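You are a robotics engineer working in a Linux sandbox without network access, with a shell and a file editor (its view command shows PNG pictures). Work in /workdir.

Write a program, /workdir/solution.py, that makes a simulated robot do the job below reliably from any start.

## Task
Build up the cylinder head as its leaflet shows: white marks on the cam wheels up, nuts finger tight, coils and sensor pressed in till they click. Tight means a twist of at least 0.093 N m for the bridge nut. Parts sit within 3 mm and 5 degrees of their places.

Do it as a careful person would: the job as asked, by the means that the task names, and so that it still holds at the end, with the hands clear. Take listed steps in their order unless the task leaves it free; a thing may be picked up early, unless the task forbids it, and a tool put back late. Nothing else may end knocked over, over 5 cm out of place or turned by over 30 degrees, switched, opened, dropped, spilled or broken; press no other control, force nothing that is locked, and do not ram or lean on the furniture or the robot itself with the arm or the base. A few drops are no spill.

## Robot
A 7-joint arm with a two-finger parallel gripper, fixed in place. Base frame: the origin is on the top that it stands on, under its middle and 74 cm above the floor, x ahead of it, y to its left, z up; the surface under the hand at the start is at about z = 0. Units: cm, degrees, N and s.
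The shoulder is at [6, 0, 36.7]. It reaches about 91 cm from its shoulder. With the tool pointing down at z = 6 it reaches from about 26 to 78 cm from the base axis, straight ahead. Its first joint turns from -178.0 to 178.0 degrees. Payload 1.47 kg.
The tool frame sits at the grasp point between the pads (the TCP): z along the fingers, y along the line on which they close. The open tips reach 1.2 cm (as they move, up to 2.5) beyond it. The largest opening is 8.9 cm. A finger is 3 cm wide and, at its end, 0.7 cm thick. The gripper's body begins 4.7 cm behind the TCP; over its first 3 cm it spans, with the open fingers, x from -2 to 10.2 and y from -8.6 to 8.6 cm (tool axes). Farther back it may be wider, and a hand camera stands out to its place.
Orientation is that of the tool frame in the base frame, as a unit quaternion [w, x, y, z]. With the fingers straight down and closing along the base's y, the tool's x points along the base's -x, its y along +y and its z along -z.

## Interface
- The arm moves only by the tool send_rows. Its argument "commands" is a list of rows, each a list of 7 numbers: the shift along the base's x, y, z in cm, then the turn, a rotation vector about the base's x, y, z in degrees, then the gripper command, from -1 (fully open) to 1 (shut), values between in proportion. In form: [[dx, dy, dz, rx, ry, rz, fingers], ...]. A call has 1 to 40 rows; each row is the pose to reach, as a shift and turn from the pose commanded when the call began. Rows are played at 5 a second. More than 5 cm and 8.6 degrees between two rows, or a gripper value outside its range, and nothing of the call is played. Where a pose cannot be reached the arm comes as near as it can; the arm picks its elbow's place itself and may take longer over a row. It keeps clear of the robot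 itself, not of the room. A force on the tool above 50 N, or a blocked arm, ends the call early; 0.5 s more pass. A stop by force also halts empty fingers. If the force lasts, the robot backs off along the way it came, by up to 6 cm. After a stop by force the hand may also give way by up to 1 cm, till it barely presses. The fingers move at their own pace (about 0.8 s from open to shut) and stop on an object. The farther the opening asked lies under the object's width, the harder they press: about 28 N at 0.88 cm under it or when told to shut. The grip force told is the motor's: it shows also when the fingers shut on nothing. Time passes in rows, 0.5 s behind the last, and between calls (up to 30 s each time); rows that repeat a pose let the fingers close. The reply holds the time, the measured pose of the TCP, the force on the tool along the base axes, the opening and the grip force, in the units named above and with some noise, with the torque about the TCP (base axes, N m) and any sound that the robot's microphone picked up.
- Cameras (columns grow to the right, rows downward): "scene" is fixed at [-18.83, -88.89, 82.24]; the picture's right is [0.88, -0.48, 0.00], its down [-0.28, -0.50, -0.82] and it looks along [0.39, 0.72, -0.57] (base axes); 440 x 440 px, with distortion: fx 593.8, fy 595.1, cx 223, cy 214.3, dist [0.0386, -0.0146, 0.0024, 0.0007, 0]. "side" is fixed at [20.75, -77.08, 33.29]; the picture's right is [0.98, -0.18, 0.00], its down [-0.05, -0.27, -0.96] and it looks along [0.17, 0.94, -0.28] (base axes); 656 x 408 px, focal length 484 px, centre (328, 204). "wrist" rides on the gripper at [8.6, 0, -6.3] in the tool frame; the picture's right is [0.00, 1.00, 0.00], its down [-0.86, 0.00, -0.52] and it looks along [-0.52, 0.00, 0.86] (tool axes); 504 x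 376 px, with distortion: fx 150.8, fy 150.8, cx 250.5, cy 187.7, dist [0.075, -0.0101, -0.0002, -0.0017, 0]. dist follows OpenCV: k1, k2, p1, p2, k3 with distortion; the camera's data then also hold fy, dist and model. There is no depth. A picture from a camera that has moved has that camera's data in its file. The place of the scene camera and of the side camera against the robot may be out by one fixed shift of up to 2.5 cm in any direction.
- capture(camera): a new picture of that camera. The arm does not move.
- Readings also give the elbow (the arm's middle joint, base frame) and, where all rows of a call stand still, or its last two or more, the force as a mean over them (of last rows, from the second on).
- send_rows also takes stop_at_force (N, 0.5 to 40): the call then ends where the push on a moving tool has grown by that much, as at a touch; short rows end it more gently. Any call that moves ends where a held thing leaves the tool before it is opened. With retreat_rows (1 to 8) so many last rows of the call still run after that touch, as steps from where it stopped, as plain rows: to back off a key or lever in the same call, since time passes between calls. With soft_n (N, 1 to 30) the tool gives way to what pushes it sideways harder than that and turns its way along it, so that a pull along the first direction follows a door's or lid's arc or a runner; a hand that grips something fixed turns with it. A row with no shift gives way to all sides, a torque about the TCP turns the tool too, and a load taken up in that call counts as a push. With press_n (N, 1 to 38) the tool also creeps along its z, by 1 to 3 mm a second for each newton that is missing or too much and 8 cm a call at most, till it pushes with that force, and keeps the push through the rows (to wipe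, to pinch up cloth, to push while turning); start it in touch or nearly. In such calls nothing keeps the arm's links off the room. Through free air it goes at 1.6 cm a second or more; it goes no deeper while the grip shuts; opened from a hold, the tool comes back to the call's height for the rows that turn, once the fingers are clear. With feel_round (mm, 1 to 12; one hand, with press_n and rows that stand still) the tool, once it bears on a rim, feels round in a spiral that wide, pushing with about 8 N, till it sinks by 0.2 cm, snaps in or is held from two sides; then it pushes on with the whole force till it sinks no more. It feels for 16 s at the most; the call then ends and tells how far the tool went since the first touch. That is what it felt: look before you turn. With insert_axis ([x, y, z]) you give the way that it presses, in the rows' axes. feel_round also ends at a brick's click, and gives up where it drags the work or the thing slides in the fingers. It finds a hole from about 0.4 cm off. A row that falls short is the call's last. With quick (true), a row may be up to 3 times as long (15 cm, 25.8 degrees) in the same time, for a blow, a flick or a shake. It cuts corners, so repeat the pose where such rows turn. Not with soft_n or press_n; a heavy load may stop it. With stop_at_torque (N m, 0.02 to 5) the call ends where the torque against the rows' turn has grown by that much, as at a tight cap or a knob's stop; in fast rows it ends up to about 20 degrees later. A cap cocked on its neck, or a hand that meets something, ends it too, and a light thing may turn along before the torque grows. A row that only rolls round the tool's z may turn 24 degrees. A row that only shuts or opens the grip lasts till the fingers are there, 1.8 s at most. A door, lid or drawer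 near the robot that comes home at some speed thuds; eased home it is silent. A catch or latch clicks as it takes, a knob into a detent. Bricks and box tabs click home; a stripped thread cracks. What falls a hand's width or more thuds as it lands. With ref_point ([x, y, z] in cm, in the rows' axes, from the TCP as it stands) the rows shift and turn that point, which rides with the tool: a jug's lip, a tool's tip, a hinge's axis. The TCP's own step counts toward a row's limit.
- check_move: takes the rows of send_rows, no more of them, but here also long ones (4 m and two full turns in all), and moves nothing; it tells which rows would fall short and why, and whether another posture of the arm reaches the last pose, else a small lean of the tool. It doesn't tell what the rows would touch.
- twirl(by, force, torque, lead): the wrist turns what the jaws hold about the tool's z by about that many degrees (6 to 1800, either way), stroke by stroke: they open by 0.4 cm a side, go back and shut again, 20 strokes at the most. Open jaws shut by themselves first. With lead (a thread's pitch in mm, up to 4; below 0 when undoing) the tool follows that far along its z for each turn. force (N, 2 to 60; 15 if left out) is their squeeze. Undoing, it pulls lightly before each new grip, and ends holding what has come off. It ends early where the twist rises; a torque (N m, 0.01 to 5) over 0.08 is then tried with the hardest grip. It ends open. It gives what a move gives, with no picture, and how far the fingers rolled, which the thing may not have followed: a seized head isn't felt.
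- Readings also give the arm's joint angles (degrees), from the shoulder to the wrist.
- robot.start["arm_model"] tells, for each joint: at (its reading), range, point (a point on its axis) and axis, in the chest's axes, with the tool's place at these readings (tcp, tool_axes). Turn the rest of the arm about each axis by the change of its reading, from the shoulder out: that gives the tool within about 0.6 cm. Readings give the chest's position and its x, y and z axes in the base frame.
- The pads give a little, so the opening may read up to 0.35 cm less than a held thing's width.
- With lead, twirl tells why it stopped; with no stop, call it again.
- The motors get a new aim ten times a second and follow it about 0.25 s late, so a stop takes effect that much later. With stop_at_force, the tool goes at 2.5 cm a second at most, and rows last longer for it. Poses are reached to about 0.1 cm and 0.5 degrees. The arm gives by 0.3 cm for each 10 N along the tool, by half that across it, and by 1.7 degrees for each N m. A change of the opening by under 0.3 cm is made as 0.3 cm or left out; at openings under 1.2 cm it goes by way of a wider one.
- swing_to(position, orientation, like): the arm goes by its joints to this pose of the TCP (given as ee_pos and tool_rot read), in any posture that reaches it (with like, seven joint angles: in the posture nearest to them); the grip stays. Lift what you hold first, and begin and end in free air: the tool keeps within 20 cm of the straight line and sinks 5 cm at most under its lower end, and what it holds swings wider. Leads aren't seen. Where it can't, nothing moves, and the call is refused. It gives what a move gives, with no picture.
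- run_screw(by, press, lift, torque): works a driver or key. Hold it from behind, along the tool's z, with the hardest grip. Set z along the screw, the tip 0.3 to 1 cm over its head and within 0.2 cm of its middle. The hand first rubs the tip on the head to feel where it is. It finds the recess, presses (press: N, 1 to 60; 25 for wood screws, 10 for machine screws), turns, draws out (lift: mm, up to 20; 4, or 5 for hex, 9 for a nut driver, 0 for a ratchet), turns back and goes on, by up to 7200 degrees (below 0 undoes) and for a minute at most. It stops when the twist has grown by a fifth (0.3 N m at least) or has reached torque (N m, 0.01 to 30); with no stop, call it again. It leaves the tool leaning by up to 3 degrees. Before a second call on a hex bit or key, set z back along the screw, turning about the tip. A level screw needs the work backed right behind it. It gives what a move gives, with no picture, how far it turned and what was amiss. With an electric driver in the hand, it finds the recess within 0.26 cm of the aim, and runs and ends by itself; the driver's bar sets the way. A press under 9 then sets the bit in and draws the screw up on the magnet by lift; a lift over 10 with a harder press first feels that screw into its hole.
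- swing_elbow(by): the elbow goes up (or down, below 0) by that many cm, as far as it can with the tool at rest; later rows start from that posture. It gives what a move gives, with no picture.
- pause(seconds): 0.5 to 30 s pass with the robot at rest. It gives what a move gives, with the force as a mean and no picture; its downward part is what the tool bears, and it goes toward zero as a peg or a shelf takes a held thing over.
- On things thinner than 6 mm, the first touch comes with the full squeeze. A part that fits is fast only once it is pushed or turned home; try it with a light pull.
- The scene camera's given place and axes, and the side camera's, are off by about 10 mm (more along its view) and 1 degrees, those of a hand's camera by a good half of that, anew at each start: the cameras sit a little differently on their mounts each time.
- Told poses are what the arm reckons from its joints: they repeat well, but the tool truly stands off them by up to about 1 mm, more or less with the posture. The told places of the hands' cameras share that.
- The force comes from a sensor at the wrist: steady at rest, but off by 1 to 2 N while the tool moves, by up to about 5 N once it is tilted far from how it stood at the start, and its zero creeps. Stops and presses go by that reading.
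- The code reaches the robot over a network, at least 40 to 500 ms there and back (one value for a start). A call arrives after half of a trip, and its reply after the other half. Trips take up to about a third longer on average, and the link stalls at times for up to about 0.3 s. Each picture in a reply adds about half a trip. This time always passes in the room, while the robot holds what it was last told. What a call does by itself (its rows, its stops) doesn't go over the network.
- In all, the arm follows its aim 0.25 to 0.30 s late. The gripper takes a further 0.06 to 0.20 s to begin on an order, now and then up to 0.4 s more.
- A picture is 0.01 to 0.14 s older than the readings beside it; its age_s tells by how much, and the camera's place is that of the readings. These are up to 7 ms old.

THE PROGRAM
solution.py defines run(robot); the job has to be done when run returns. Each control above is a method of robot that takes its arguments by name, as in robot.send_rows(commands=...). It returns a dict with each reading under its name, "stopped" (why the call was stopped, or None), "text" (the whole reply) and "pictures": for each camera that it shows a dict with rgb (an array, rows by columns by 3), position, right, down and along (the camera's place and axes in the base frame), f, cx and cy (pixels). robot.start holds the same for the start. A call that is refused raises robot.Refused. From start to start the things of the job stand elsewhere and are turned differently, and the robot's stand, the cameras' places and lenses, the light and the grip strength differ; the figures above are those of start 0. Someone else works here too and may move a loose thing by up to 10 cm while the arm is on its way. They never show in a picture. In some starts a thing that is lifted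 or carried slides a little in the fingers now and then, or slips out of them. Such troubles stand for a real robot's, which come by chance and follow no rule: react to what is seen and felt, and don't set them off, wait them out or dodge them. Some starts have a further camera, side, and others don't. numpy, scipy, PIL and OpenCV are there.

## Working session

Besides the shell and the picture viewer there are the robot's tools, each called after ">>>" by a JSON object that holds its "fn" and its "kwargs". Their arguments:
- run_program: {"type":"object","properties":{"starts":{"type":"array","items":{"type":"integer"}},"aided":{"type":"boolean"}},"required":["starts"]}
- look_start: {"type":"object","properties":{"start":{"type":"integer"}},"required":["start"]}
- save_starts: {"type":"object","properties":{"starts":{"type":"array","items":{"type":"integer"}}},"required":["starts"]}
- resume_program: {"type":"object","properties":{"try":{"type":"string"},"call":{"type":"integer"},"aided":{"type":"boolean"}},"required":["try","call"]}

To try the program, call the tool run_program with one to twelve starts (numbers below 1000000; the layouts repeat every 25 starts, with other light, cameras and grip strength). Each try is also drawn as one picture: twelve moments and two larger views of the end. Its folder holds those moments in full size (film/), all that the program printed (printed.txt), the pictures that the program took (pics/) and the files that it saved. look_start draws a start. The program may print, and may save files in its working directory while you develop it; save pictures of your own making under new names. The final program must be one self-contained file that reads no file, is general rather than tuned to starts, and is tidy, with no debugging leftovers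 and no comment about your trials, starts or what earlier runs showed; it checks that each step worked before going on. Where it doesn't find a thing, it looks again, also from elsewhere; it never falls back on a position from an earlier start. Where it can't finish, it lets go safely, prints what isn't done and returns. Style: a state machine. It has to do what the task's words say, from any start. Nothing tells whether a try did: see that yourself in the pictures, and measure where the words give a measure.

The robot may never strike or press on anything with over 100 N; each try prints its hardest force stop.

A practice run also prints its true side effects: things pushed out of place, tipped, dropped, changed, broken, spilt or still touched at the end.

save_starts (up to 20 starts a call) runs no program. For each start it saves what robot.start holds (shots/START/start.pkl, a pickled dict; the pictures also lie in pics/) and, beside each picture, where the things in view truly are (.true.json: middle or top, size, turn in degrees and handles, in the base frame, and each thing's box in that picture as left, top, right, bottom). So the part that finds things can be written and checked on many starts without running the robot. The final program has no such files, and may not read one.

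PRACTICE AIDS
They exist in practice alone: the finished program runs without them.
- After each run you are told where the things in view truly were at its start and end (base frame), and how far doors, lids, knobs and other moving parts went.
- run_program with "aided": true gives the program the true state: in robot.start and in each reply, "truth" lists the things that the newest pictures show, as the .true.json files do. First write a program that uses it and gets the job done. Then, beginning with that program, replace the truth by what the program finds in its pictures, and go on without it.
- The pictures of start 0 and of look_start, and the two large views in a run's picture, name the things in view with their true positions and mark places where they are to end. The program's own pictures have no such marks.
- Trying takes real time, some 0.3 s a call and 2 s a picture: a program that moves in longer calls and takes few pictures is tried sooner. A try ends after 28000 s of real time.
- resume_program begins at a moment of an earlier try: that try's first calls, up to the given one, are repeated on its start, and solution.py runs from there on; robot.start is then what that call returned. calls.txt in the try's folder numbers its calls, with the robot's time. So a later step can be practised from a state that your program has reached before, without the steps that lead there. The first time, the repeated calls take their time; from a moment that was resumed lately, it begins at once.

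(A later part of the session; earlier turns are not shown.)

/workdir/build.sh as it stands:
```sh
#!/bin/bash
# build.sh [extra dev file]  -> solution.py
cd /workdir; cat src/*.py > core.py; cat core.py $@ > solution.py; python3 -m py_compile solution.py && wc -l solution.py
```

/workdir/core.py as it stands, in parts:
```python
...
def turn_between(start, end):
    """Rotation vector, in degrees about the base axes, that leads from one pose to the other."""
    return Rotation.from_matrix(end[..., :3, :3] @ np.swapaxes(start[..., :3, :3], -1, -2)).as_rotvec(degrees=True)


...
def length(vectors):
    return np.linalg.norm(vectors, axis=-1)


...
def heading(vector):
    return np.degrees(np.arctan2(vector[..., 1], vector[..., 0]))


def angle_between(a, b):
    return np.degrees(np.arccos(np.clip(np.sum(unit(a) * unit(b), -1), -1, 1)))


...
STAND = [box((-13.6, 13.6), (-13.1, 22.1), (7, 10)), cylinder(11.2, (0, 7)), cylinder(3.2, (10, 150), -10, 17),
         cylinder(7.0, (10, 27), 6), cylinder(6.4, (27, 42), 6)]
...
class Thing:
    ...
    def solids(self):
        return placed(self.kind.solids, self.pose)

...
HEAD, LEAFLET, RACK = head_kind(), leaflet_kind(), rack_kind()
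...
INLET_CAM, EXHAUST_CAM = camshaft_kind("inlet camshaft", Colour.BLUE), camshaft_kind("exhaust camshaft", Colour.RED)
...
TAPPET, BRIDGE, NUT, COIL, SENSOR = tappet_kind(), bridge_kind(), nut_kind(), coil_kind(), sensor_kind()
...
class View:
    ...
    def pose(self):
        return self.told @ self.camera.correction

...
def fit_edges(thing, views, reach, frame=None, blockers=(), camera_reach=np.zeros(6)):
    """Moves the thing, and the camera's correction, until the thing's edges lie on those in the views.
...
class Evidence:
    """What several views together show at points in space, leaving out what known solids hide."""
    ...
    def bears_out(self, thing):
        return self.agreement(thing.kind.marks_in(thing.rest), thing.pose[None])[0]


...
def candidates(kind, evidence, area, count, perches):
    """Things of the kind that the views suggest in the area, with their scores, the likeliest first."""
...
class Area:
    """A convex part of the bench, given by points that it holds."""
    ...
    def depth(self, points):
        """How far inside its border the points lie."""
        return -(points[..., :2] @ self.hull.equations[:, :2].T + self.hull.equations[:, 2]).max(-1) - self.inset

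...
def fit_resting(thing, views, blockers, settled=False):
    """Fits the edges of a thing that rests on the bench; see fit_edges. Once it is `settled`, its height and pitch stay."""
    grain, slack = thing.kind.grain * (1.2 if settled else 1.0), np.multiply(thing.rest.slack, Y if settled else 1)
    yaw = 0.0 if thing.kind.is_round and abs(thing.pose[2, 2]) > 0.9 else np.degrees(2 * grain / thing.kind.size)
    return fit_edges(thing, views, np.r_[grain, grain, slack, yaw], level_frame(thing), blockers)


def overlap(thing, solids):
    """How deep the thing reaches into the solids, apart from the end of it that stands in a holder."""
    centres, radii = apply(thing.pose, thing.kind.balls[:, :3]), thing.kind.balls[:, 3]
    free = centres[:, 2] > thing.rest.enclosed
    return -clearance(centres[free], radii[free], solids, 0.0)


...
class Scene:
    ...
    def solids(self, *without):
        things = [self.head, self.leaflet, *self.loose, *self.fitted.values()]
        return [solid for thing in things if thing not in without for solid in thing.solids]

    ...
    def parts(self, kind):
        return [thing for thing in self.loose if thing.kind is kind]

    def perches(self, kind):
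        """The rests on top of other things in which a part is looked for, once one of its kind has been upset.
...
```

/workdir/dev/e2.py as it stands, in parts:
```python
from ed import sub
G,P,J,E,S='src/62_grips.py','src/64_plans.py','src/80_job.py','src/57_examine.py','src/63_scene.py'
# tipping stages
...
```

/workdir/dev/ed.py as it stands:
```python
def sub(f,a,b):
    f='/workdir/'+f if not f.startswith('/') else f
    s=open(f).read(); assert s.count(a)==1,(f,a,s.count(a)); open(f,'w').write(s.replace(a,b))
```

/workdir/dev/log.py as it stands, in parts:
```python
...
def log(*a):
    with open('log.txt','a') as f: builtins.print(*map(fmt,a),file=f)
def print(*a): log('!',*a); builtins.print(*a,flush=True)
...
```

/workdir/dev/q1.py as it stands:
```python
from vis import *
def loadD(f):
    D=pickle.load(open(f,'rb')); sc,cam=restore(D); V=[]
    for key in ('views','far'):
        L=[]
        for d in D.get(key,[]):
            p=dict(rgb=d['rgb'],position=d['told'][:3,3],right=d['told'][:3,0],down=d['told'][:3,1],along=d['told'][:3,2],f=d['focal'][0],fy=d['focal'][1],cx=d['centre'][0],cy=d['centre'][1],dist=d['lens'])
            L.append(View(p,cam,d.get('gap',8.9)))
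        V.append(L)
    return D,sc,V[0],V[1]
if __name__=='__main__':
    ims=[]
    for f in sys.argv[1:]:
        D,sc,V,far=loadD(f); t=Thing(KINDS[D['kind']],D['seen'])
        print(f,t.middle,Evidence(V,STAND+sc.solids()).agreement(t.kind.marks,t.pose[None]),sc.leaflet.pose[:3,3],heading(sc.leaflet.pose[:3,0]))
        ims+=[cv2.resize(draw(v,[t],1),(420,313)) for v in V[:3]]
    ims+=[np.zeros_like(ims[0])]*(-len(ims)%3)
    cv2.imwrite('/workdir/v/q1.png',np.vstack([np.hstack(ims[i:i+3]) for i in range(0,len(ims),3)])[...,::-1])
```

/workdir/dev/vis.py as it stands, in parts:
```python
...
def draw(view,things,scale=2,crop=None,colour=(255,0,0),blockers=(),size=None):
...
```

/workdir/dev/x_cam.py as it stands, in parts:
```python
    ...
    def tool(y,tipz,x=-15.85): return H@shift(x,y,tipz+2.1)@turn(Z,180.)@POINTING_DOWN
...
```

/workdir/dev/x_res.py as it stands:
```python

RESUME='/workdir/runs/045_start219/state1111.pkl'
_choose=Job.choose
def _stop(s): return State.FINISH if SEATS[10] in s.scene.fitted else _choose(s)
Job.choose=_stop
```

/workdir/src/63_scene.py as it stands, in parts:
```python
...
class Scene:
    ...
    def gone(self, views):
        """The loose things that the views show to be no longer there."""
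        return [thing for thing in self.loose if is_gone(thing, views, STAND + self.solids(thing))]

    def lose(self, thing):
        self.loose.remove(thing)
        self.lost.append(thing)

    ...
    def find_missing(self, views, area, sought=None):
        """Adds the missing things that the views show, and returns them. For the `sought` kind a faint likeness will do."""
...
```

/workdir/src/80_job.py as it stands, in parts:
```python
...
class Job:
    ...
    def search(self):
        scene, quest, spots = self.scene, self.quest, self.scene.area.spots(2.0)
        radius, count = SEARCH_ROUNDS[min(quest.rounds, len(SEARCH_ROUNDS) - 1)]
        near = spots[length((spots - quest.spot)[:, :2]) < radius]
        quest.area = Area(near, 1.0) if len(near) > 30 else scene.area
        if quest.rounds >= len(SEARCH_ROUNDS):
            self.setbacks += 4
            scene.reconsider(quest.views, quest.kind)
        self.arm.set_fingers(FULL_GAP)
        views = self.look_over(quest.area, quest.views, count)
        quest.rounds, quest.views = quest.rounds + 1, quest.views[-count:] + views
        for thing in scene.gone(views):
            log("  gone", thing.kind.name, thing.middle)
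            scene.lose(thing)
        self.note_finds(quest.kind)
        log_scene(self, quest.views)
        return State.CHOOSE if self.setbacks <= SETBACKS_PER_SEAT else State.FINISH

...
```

```bash
cd /workdir && cut -c1-170 runs/046_start219/log.txt | head -50; cd dev; cat > p1.py <<'E'
from q1 import *
f=sorted(glob.glob('../runs/046_start219/views*.pkl'))[2]; print(f)
D,sc,V,_=loadD(f)
print(len(V))
ims=[cv2.resize(v.rgb,(420,313)) for v in V[:9]]
cv2.imwrite('/workdir/v/q1.png',np.vstack([np.hstack(ims[i:i+3]) for i in range(0,len(ims),3)])[...,::-1])
E
python3 p1.py
```

```text
CHOOSE #1113 t0 cpu1 m85
SEARCH #1113 t0 cpu1 m85
  gone coil [44.2 39.7 1.34]
  scene 5 tap:0.88 coi:0.83 cam:0.70 inl:1.00 exh:1.00(-1) coi:0.70 sen:0.76 bri:0.82 tap:1.00 nut:0.85
CHOOSE #1133 t1764 cpu2 m116
EXAMINE #1133 t1764 cpu2 m116
  first 86.95 0.54 [-0.07 -0.06 -0.10]
  examined coil 5 tilt 86.55 score 0.54 [40.1 43.4 1.38] 
CHOOSE #1174 t1839 cpu3 m134
SEARCH #1174 t1839 cpu3 m134
  scene 13 tap:0.88 coi:0.83 cam:0.70 inl:1.00 exh:0.68 coi:0.54 sen:0.76 bri:0.82 tap:1.00 nut:0.85
CHOOSE #1198 t1875 cpu6 m140
EXAMINE #1198 t1875 cpu6 m140
  first 170.46 0.60 [0.03 0.02 -0.07]
  examined exhaust camshaft 5 tilt 164.27 score 0.77 [37.8 43.4 3.26] 
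CHOOSE #1239 t1942 cpu14 m152
  plan 9 exhaust camshaft [37.8 43.4 3.26] STAGE t120 h0.5 6.60 w 3.70 lean 42 49
PICK #1239 t1942 cpu22 m152
  confirm 0.66 0.79 [37.7 43.5 3.26] [-0.13 0.13 0.00] 
  confirm 0.63 0.70 [37.7 43.5 3.26] [-0.03 -0.03 0.00] 
  shut 3.75 3.70 [0.04 -0.05 0.04] [-0.80 0.20 0.90]
  hand ref 1258 0.22 3.75 
    stopped send_rows 1259 stopped in row 3: the held thing left the tool; the commanded pose is now the measured one [35.8 46.0 6.62] 2.33
! pick: the arm was stopped: stopped in row 3: the held thing left the tool; the commanded pose is now the measured one
RECOVER #1259 t1985 cpu22 m152
    stopped send_rows 1261 stopped in row 1: the held thing left the tool; the commanded pose is now the measured one [35.8 46.0 6.79] 0.00
! recover: the arm was stopped: stopped in row 1: the held thing left the tool; the commanded pose is now the measured one
RECOVER #1261 t1988 cpu22 m152
CHOOSE #1264 t1991 cpu22 m152
SEARCH #1264 t1991 cpu22 m152
  scene 5 tap:0.88 coi:0.83 cam:0.70 inl:1.00 exh:1.00(-1) coi:0.54 sen:0.76 bri:0.82 tap:1.00 nut:0.85
CHOOSE #1281 t2012 cpu24 m152
SEARCH #1281 t2012 cpu24 m152
  scene 13 tap:0.88 coi:0.83 cam:0.70 inl:1.00 exh:1.00(-1) coi:0.54 sen:0.76 bri:0.82 tap:1.00 nut:0.85
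CHOOSE #1305 t2048 cpu29 m152
SEARCH #1305 t2048 cpu29 m152
  scene 27 tap:0.88 coi:0.83 cam:0.70 inl:1.00 exh:1.00(-1) coi:0.54 sen:0.76 bri:0.82 tap:1.00 nut:0.85
CHOOSE #1352 t2115 cpu38 m177
CHECK #1352 t2115 cpu38 m177
  head 0.76 [0.10 -0.20 -0.04] 
  check 1 0.32 [0.24 -0.03 -0.49] -0.17 
  head 0.61 [-0.00 0.02 0.02] 
  check 2 0.18 [-0.03 0.09 -0.42] 5.20 
! check: the exhaust camshaft is not in its seat
RECOVER #1371 t2155 cpu38 m177
CHOOSE #1373 t2156 cpu38 m177
SEARCH #1373 t2156 cpu38 m177
  scene 5 tap:0.88 coi:0.83 cam:0.70 inl:1.00 exh:1.00(-1) coi:0.54 sen:0.76 bri:0.82 tap:1.00 nut:0.85
CHOOSE #1392 t2184 cpu38 m177
SEARCH #1392 t2184 cpu38 m177
../runs/046_start219/views1281.pkl
5Traceback (most recent call last):
  File "/workdir/dev/p1.py", line 6, in <module>
    cv2.imwrite('/workdir/v/q1.png',np.vstack([np.hstack(ims[i:i+3]) for i in range(0,len(ims),3)])[...,::-1])
                                    ~~~~~~~~~^^^^^^^^^^^^^^^^^^^^^^^^^^^^^^^^^^^^^^^^^^^^^^^^^^^^^^
    return _nx.concatenate(arrs, 0, dtype=dtype, casting=casting)
           ~~~~~~~~~~~~~~~^^^^^^^^^^^^^^^^^^^^^^^^^^^^^^^^^^^^^^^
ValueError: all the input array dimensions except for the concatenation axis must match exactly, but along dimension 1, the array at index 0 has size 1260 and the array at index 1 has size 840
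```

View /workdir/v/q1.png

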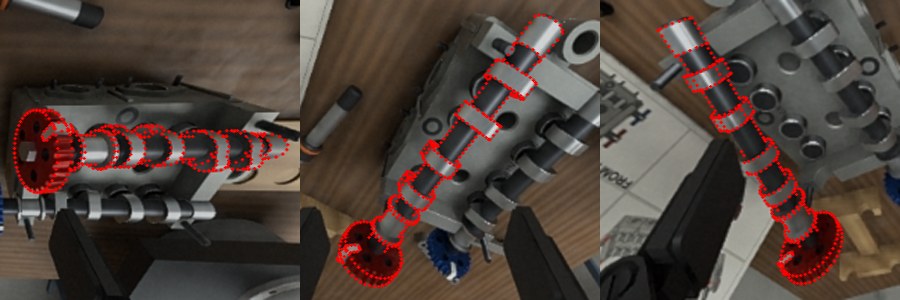

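```bash
cd /workdir/dev; cat > p1.py <<'E'
from q1 import *
D,sc,V,_=loadD('../runs/046_start219/views1281.pkl'); sc.upset.add(EXHAUST_CAM)
ev=Evidence(V,STAND+sc.solids()); area=Area([[36,46,0]],18)
for t in sc.loose: print(t.kind.name,t.middle)
for s,t in candidates(EXHAUST_CAM,ev,area,4,sc.perches(EXHAUST_CAM))[:6]:
    o=overlap(t,ev.solids); e=fit_resting(t,V,ev.solids); print(round(s,2),t.middle,round(heading(t.pose[:3,0])),round(angle_between(t.pose[:3,0],Z)),o,e,overlap(t,ev.solids),ev.bears_out(t))
ims=[draw(v,sc.parts(COIL),1) for v in V[:5]]
from PIL import Image
import re
ns=sorted(int(re.findall(r'(\d+)_wrist',f)[0]) for f in glob.glob('../runs/046_start219/pics/*_wrist.json')); print(ns[:50])
ims+=[np.zeros_like(ims[0])]
cv2.imwrite('/workdir/v/q1.png',np.vstack([np.hstack(ims[i:i+3]) for i in range(0,len(ims),3)])[...,::-1])
E
python3 p1.py
```

```text
tappet tray [24.56 -3.01  0.75]
coil board [42.61 -3.07  1.8 ]
camshaft rack [41.49 65.21  2.  ]
coil [59.89 -6.56  1.34]
sensor [41.68  9.48  1.3 ]
bridge [12.78 48.3   1.07]
bridge [15.32 57.29  1.07]
nut [43.46 13.33  0.68]
nut [ 34.67 -12.47   0.68]
nut [48.63 -3.06  0.68]
nut [ 35.06 -24.38   0.68]
coil [40.11 43.39  1.38]
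0.91 [38.55 43.6   3.23] -82 90 1.0437720978693714 0.5898752852550453 1.1740409397373355 0.8261458212806696
0.88 [38.55 43.59  3.2 ] -82 90 1.154617191284384 0.5990521284908091 1.1663566193159816 0.8301264650317002
0.79 [38.55 43.59  3.21] -82 90 1.0958245021203266 0.6021166772075018 1.17453533366153 0.8443740643643082
0.79 [38.51 43.81  2.08] -82 94 1.0327946476159435 0.4004109230773216 1.30166706379242 0.7044839483619031
0.78 [38.54 43.73  2.53] -82 95 1.12072439334901 0.42898673111759345 1.2961467642741742 0.7598667467559246
0.74 [39.02 43.7   3.59] -79 89 1.0061340494061861 0.45320078884330145 1.270842130164016 0.7979906829428319
[1179, 1184, 1188, 1192, 1196, 1199, 1207, 1215, 1223, 1231, 1239, 1244, 1247, 1250, 1253, 1256, 1260, 1263, 1266, 1273, 1281, 1289, 1297, 1305, 1313, 1317, 1327, 1338, 1341, 1344, 1347, 1350, 1353, 1356, 1359, 1362, 1365, 1368, 1371, 1374, 1377, 1380, 1384, 1387, 1391, 1395, 1398, 1402, 1407, 1410]
```

View /workdir/v/q1.png

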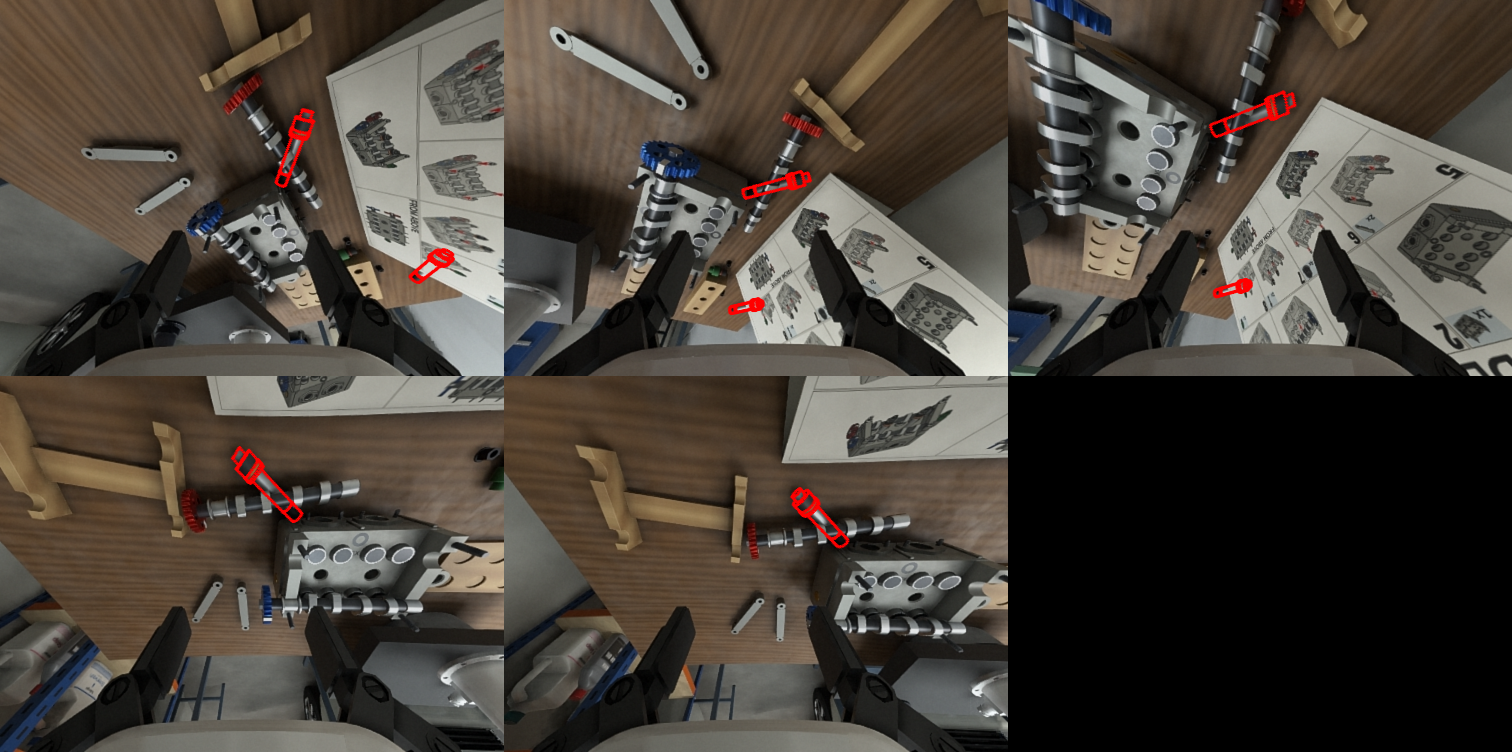

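```bash
cd /workdir/dev; cat > p1.py <<'E'
from q1 import *
D,sc,V,_=loadD('../runs/046_start219/views1281.pkl'); sc.upset.add(EXHAUST_CAM)
ev=Evidence(V,STAND+sc.solids()); area=Area([[36,46,0]],18)
s,t=candidates(EXHAUST_CAM,ev,area,4,sc.perches(EXHAUST_CAM))[0]; fit_resting(t,V,ev.solids)
print([(o.kind.name,round(overlap(t,o.solids),2)) for o in [sc.head,*sc.loose] if overlap(t,o.solids)>0])
r=sc.parts(RACK)[0]; ims=[draw(v,[r,t],crop=10,size=400) for v in V[3:5]]
for o in sc.loose:
    p=o.pose.copy(); e0=fit_edges(Thing(o.kind,o.pose),V,np.zeros(6),None,STAND+sc.solids(o)); e=fit_resting(o,V,STAND+sc.solids(o)); print(o.kind.name,e0,e,(o.pose-p)[:3,3],turn_between(p,o.pose))
print([(o.kind.name,round(overlap(t,o.solids),2)) for o in [sc.head,*sc.loose] if overlap(t,o.solids)>0])
ims+=[draw(v,[r,t],crop=10,size=400) for v in V[3:4]]
cv2.imwrite('/workdir/v/q1.png',np.hstack(ims)[...,::-1])
E
python3 p1.py
```

```text
[('camshaft rack', np.float64(1.17)), ('coil', np.float64(0.02))]
tappet tray 0.9124951359332599 0.9175590580096779 [-0.01  0.02  0.  ] [ 0.    0.   -0.11]
coil board 0.7944108378209418 0.7954091324562513 [-0.04 -0.2  -0.  ] [ 0.    0.   -0.01]
camshaft rack 0.14789376641230714 0.3508437529075417 [-0.53  0.67  0.  ] [0.   0.   2.49]
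coil 0.8003144735241902 0.8279973337448179 [ 0.16 -0.1   0.1 ] [-1.32  0.69  3.83]
sensor 0.6035739037343049 0.6543434571421942 [ 0.02 -0.27  0.03] [ 0.23 -2.95  2.86]
bridge 0.7734526321914864 0.7709040668177756 [-0.01 -0.01 -0.  ] [0.   0.   0.13]
bridge 0.7336158024994228 0.7399353264855197 [-0.04 -0.01  0.  ] [0.   0.   0.11]
nut 0.8387764225825411 0.8381571778770894 [-0.   -0.04  0.  ] [0. 0. 0.]
nut 0.7756142586421773 0.8201144191413551 [ 0.03 -0.08  0.  ] [0. 0. 0.]
nut 0.8054218200594196 0.812743649160298 [-0.06 -0.09  0.  ] [0. 0. 0.]
nut None None [0. 0. 0.] [0. 0. 0.]
coil 0.5468892644008655 0.6350860707638705 [ 0.15 -0.    0.  ] [-0.   -0.    0.47]
[('camshaft rack', np.float64(0.61))]
```

View /workdir/v/q1.png

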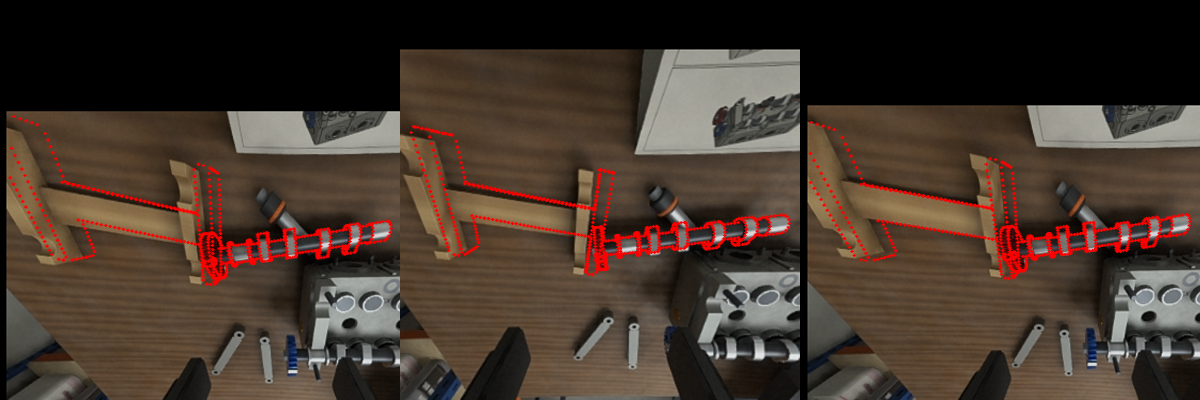

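```bash
cd /workdir/dev; cat > s5.py <<'E'
from q1 import *
import collections
part=int(sys.argv[1]); R=collections.defaultdict(list)
fs=[f for f in sorted(glob.glob('../runs/0[34][356]_start*/views*.pkl')+glob.glob('../runs/041_start*/views*.pkl')) if int(f.split('views')[-1][:-4])>130][part::2]
for f in fs:
    D,sc,V,_=loadD(f); V=V[-5:]
    if not V: continue
    c=np.mean([v.tool[:3,3] for v in V],0)
    for t in sc.loose:
        if length((t.middle-c)[:2])>22: continue
        e=fit_edges(Thing(t.kind,t.pose),V,[0.15,0.15,0,0,0,0],None,STAND+sc.solids(t))
        if e is not None: R[t.kind.name].append((round(e,2),f[8:20]+f.split('views')[-1][:-4]))
for k,v in R.items(): v.sort(); print(k,len(v),'p10',v[len(v)//10][0],[x for x in v[:7] if x[0]<.42])
E
export OMP_NUM_THREADS=1; (python3 s5.py 0 > /tmp/a0 &  python3 s5.py 1 > /tmp/a1; wait); cat /tmp/a0 /tmp/a1
```

```text
tappet tray 23 p10 0.74 []
coil board 26 p10 0.77 []
coil 54 p10 0.57 [(0.29, '036_start73/2252')]
bridge 60 p10 0.55 [(0.18, '033_start80/1152'), (0.33, '045_start214890'), (0.38, '033_start80/1080'), (0.4, '033_start80/895')]
sensor 35 p10 0.42 [(0.29, '036_start73/2407'), (0.3, '036_start73/2146'), (0.31, '036_start73/2504')]
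tappet 45 p10 0.37 [(0.1, '041_start134859'), (0.16, '041_start1341026'), (0.17, '041_start1341079'), (0.27, '036_start71/575'), (0.37, '033_start84/600'), (0.41, '033_start82/555'), (0.41, '036_start73/362')]
nut 58 p10 0.62 []
camshaft rack 26 p10 0.48 [(0.19, '046_start2191281'), (0.23, '046_start2191507')]
inlet camshaft 6 p10 0.58 []
exhaust camshaft 2 p10 0.59 []
camshaft rack 26 p10 0.5 [(0.11, '033_start80/1193')]
bridge 55 p10 0.42 [(0.17, '036_start102957'), (0.31, '033_start80/1193'), (0.32, '045_start214808'), (0.4, '033_start80/963')]
coil 56 p10 0.57 [(0.23, '036_start73/2036')]
coil board 25 p10 0.76 []
sensor 40 p10 0.44 [(0.08, '041_start127297'), (0.3, '036_start73/2036')]
nut 60 p10 0.66 []
tappet tray 21 p10 0.73 []
inlet camshaft 8 p10 0.52 []
tappet 32 p10 0.4 [(0.08, '041_start134651'), (0.22, '041_start134904'), (0.35, '036_start117772'), (0.4, '033_start84/495')]
exhaust camshaft 4 p10 0.62 []
```

```bash
cd /workdir/dev && python3 - <<'E'
from ed import sub
sub('src/63_scene.py','''    def lose(self, thing):''','''    def shifted(self, views, area):
        """The loose things in the area whose edges the views do not show where they were."""
        def matches(thing):
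            edges = fit_edges(Thing(thing.kind, thing.pose), views, [0.15, 0.15, 0, 0, 0, 0], None, STAND + self.solids(thing))
            return edges is None or edges > 0.25

        return [thing for thing in self.loose if views and area.depth(thing.middle) > -thing.kind.size and not matches(thing)]

    def lose(self, thing):''')
sub('src/80_job.py','''        for thing in scene.gone(views):
            log("  gone"''','''        for thing in dict.fromkeys(scene.gone(views) + scene.shifted(views, quest.area)):
            log("  gone"''')
E
cd /workdir && ./build.sh dev/log.py dev/x_res.py && cd dev && cat > p1.py <<'E'
from q1 import *
D,sc,V,_=loadD('../runs/046_start219/views1281.pkl'); sc.upset.add(EXHAUST_CAM); area=Area([[36,46,0]],18)
for t in sc.shifted(V,area): print('shifted',t.kind.name); sc.lose(t)
print([(t.kind.name,t.middle,t.score) for t in sc.find_missing(V,area,EXHAUST_CAM)],sc.lost)
E
python3 p1.py
```

```text
3048 solution.py
shifted camshaft rack
[('camshaft rack', array([40.96, 65.88,  2.  ]), np.float64(0.5043802585342344)), ('exhaust camshaft', array([38.55, 43.59,  3.2 ]), np.float64(0.7126291318734517))] []
```

>>> {"fn": "resume_program", "kwargs": {"try": "045_start219", "call": 1111}}

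```text
start 219: the program ran to its end; ended at 2786 s after 670 calls; force stops 0; side effects: none; picture: runs/047_start219/film.png
truly, at the start (base frame, cm): cylinder head middle [27.2, 28.5, 6.3], turned -90.0 degrees; bucket tappet middle [35.0, 4.0, 1.3], turned 133.0 degrees; bucket tappet middle [42.5, -21.0, 1.3], turned 72.0 degrees; bucket tappet middle [7.1, -17.6, 1.3], turned 101.0 degrees; bucket tappet middle [42.0, 19.9, 1.3], turned -110.0 degrees; bucket tappet middle [35.2, -1.5, 1.3], turned -36.0 degrees; bucket tappet middle [22.9, -17.3, 1.3], turned -44.0 degrees; bucket tappet middle [54.3, 3.9, 1.3], turned -28.0 degrees; bucket tappet middle [30.0, -18.9, 1.3], turned 21.0 degrees; inlet camshaft middle [13.1, 71.2, 2.3], turned 11.0 degrees; exhaust camshaft middle [46.1, 66.3, 4.0], turned -100.0 degrees; bearing bridge middle [12.7, 48.2, 1.1], turned -87.0 degrees; bearing bridge middle [15.2, 57.2, 1.1], turned 59.0 degrees; bridge nut middle [43.3, 13.4, 0.7], turned 115.0 degrees; bridge nut middle [48.5, -3.0, 0.7], turned -82.0 degrees; bridge nut middle [34.6, -12.4, 0.7], turned -142.0 degrees
truly, at the end (base frame, cm): cylinder head middle [27.2, 28.5, 6.3], turned -90.0 degrees; bucket tappet middle [22.9, 32.5, 6.7], turned -154.0 degrees; bucket tappet middle [23.0, 27.9, 6.7], turned 150.0 degrees; inlet camshaft middle [23.0, 32.3, 9.6], turned -90.0 degrees; exhaust camshaft middle [31.4, 32.3, 9.6], turned -90.0 degrees; bearing bridge middle [27.2, 39.7, 10.7], turned 90.0 degrees; bearing bridge middle [15.2, 57.2, 1.1], turned 59.0 degrees; bridge nut middle [43.3, 13.4, 0.7], turned 115.0 degrees; bridge nut middle [48.5, -3.0, 0.7], turned -82.0 degrees; bridge nut middle [34.6, -12.4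, 0.7], turned -142.0 degrees; bridge nut middle [35.0, -24.3, 0.7], turned -3.0 degrees; ignition coil middle [40.0, 43.3, 1.3], turned -39.0 degrees; ignition coil middle [59.7, -6.5, 1.3], turned -120.0 degrees; cam sensor middle [41.6, 9.5, 1.3], turned 4.0 degrees; camshaft rest middle [41.1, 67.3, 2.0], turned -98.0 degrees; cylinder head leaflet middle [57.7, 29.9, 13.3], turned -91.0 degrees
examine: the hand was stopped on its way down: stopped in row 16: the force on the tool changed by as much as was asked; the commanded pose now lies on the row's line, as far along as the tool got
pick: the exhaust camshaft has something in the fingers' way
Not done: not fitted: bridge, nut, nut, nut, nut, coil, coil, sensor
```

```bash
cd /workdir && grep -v "^CHOOSE\|^RECOVER\|  scene" runs/047_start219/log.txt | cut -c1-150 | head -90
```

```text
SEARCH #1113 t0 cpu0 m86
  gone coil [44.2 39.7 1.34]
EXAMINE #1133 t1764 cpu2 m117
  first 86.80 0.56 [-0.07 -0.04 -0.05]
! examine: the hand was stopped on its way down: stopped in row 16: the force on the tool changed by as much as was asked; the commanded pose now lies
SEARCH #1174 t1840 cpu3 m125
  gone camshaft rack [41.5 65.2 2.00]
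EXAMINE #1198 t1876 cpu7 m141
  first 156.35 0.55 [-0.05 -0.02 -0.06]
  examined exhaust camshaft 5 tilt 154.27 score 0.47 [37.6 43.3 3.26] 
  plan 9 exhaust camshaft [37.6 43.3 3.26] STAGE t120 h1.0 7.42 w 3.70 lean 30 60
PICK #1239 t1946 cpu17 m155
  confirm 0.58 0.92 [37.4 43.4 3.26] [-0.13 0.08 0.00] 
  confirm 0.56 0.73 [37.4 43.3 3.26] [0.02 -0.05 -0.00] 
  short [-0.02 0.02 1.71] [-0.30 1.20 1.30] [-0.16 0.04 -0.03]
! pick: the exhaust camshaft has something in the fingers' way
SEARCH #1259 t1981 cpu18 m155
EXAMINE #1276 t2001 cpu19 m155
  first 141.20 0.72 [-0.26 -0.05 -0.10]
  examined exhaust camshaft 5 tilt 140.94 score 0.67 [37.5 43.2 3.25] 
  plan 9 exhaust camshaft [37.5 43.2 3.25] STAGE t60 h1.0 8.19 w 3.00 lean 31 50
PICK #1317 t2064 cpu27 m155
  confirm 0.56 0.73 [37.6 43.1 3.25] [0.10 -0.03 0.00] 
  confirm 0.59 0.66 [37.6 43.1 3.25] [-0.00 -0.01 -0.00] 
  shut 3.07 3.00 [-0.07 -0.02 0.07] [-0.40 0.60 1.60]
  hand ref 1337 0.59 3.07 
CARRY #1340 t2104 cpu27 m155
  hand now 1342 0.65 3.07 
SET_DOWN #1347 t2114 cpu28 m155
  hand now 1351 0.49 3.07 
  down [-0.01 0.00 0.02] None
SEARCH #1361 t2136 cpu29 m155
EXAMINE #1378 t2159 cpu31 m155
  first 175.46 0.70 [-0.01 -0.01 0.00]
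  examined exhaust camshaft 5 tilt 42.53 score 0.85 [5.24 36.8 2.27] 
  plan 9 exhaust camshaft [5.24 36.8 2.27] STAGE t5 h0.5 4.81 w 2.04 lean 13 30
PICK #1418 t2226 cpu38 m155
  confirm 0.65 0.83 [5.26 36.7 2.27] [0.02 -0.07 -0.00] 
  confirm 0.62 0.83 [5.23 36.7 2.27] [-0.02 -0.02 0.00] 
  shut 2.01 2.04 [-0.05 0.01 -0.02] [-0.80 0.70 1.90]
  hand ref 1437 0.54 2.01 
CARRY #1440 t2264 cpu38 m155
  hand now 1442 0.56 2.01 
SET_DOWN #1445 t2269 cpu38 m155
  hand now 1449 0.56 2.01 
  down [-0.02 -0.02 0.00] None
SEARCH #1459 t2290 cpu39 m155
EXAMINE #1475 t2311 cpu41 m155
  first 41.91 0.82 [-0.04 0.01 0.00]
  examined exhaust camshaft 5 tilt 42.64 score 0.82 [3.23 35.0 2.27] 
  plan 9 exhaust camshaft [3.23 35.0 2.27] STAGE t5 h0.5 4.67 w 2.04 lean 13 30
PICK #1516 t2381 cpu48 m155
  confirm 0.66 0.86 [3.21 35.0 2.28] [-0.02 -0.05 0.00] 
  confirm 0.63 0.78 [3.21 35.0 2.28] [0.00 -0.01 0.00] 
  shut 2.01 2.04 [0.00 -0.03 0.01] [-0.90 0.70 1.90]
  hand ref 1535 0.51 2.01 
CARRY #1538 t2419 cpu48 m155
  hand now 1540 0.54 2.01 
SET_DOWN #1543 t2424 cpu48 m155
  hand now 1547 0.57 2.01 
  down [-0.02 -0.05 -0.06] None
SEARCH #1557 t2446 cpu48 m155
EXAMINE #1573 t2466 cpu50 m155
  first 5.05 0.84 [-0.01 0.02 -0.00]
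  examined exhaust camshaft 5 tilt 5.01 score 0.86 [4.40 36.2 2.27] 
  plan 9 exhaust camshaft [4.40 36.2 2.27]  1.12 w 3.70 lean 5 0
PICK #1614 t2539 cpu57 m155
  confirm 0.66 0.91 [4.41 36.2 2.28] [0.00 0.04 0.00] 
  confirm 0.63 0.87 [4.35 36.2 2.28] [-0.06 -0.00 -0.00] 
  shut 3.84 3.70 [-0.05 -0.05 0.06] [-1.50 0.60 1.60]
  hand ref 1633 0.51 3.84 
CARRY #1636 t2575 cpu57 m155
  hand now 1638 0.48 3.84 
INSERT #1641 t2582 cpu57 m155
  hand now 1643 0.51 3.84 
  hand now 1647 0.50 3.84 
  head 0.53 [-0.02 -0.05 0.07] 
  lowered True 0.01 [-0.70 0.90 -4.80] 3.84
CHECK #1657 t2608 cpu58 m155
  head 0.74 [-0.02 -0.08 -0.02] 
  check 1 0.70 [-0.09 0.00 0.05] 1.55 
READ_MARKS #1659 t2609 cpu58 m155
  mark in -0.83 0.83 
  mark ex 2.06 0.84 
TURN_CAM #1668 t2622 cpu58 m155
  holding 6.29 [-1.10 0.60 1.70] 0.00
  mark ex 2.37 0.74 
READ_MARKS #1687 t2648 cpu58 m155
  mark in -1.04 0.81 
  mark ex 0.28 0.83 
```

```bash
cd /workdir && ./build.sh dev/log.py && awk 'length>134' core.py | grep -v "^\s*log" ; tail -3 solution.py; grep -n "^RESUME" solution.py
```

```text
3043 solution.py
    try: job.run(state)
    except Exception:
        import traceback; log(traceback.format_exc()); raise
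3032:RESUME=None
```

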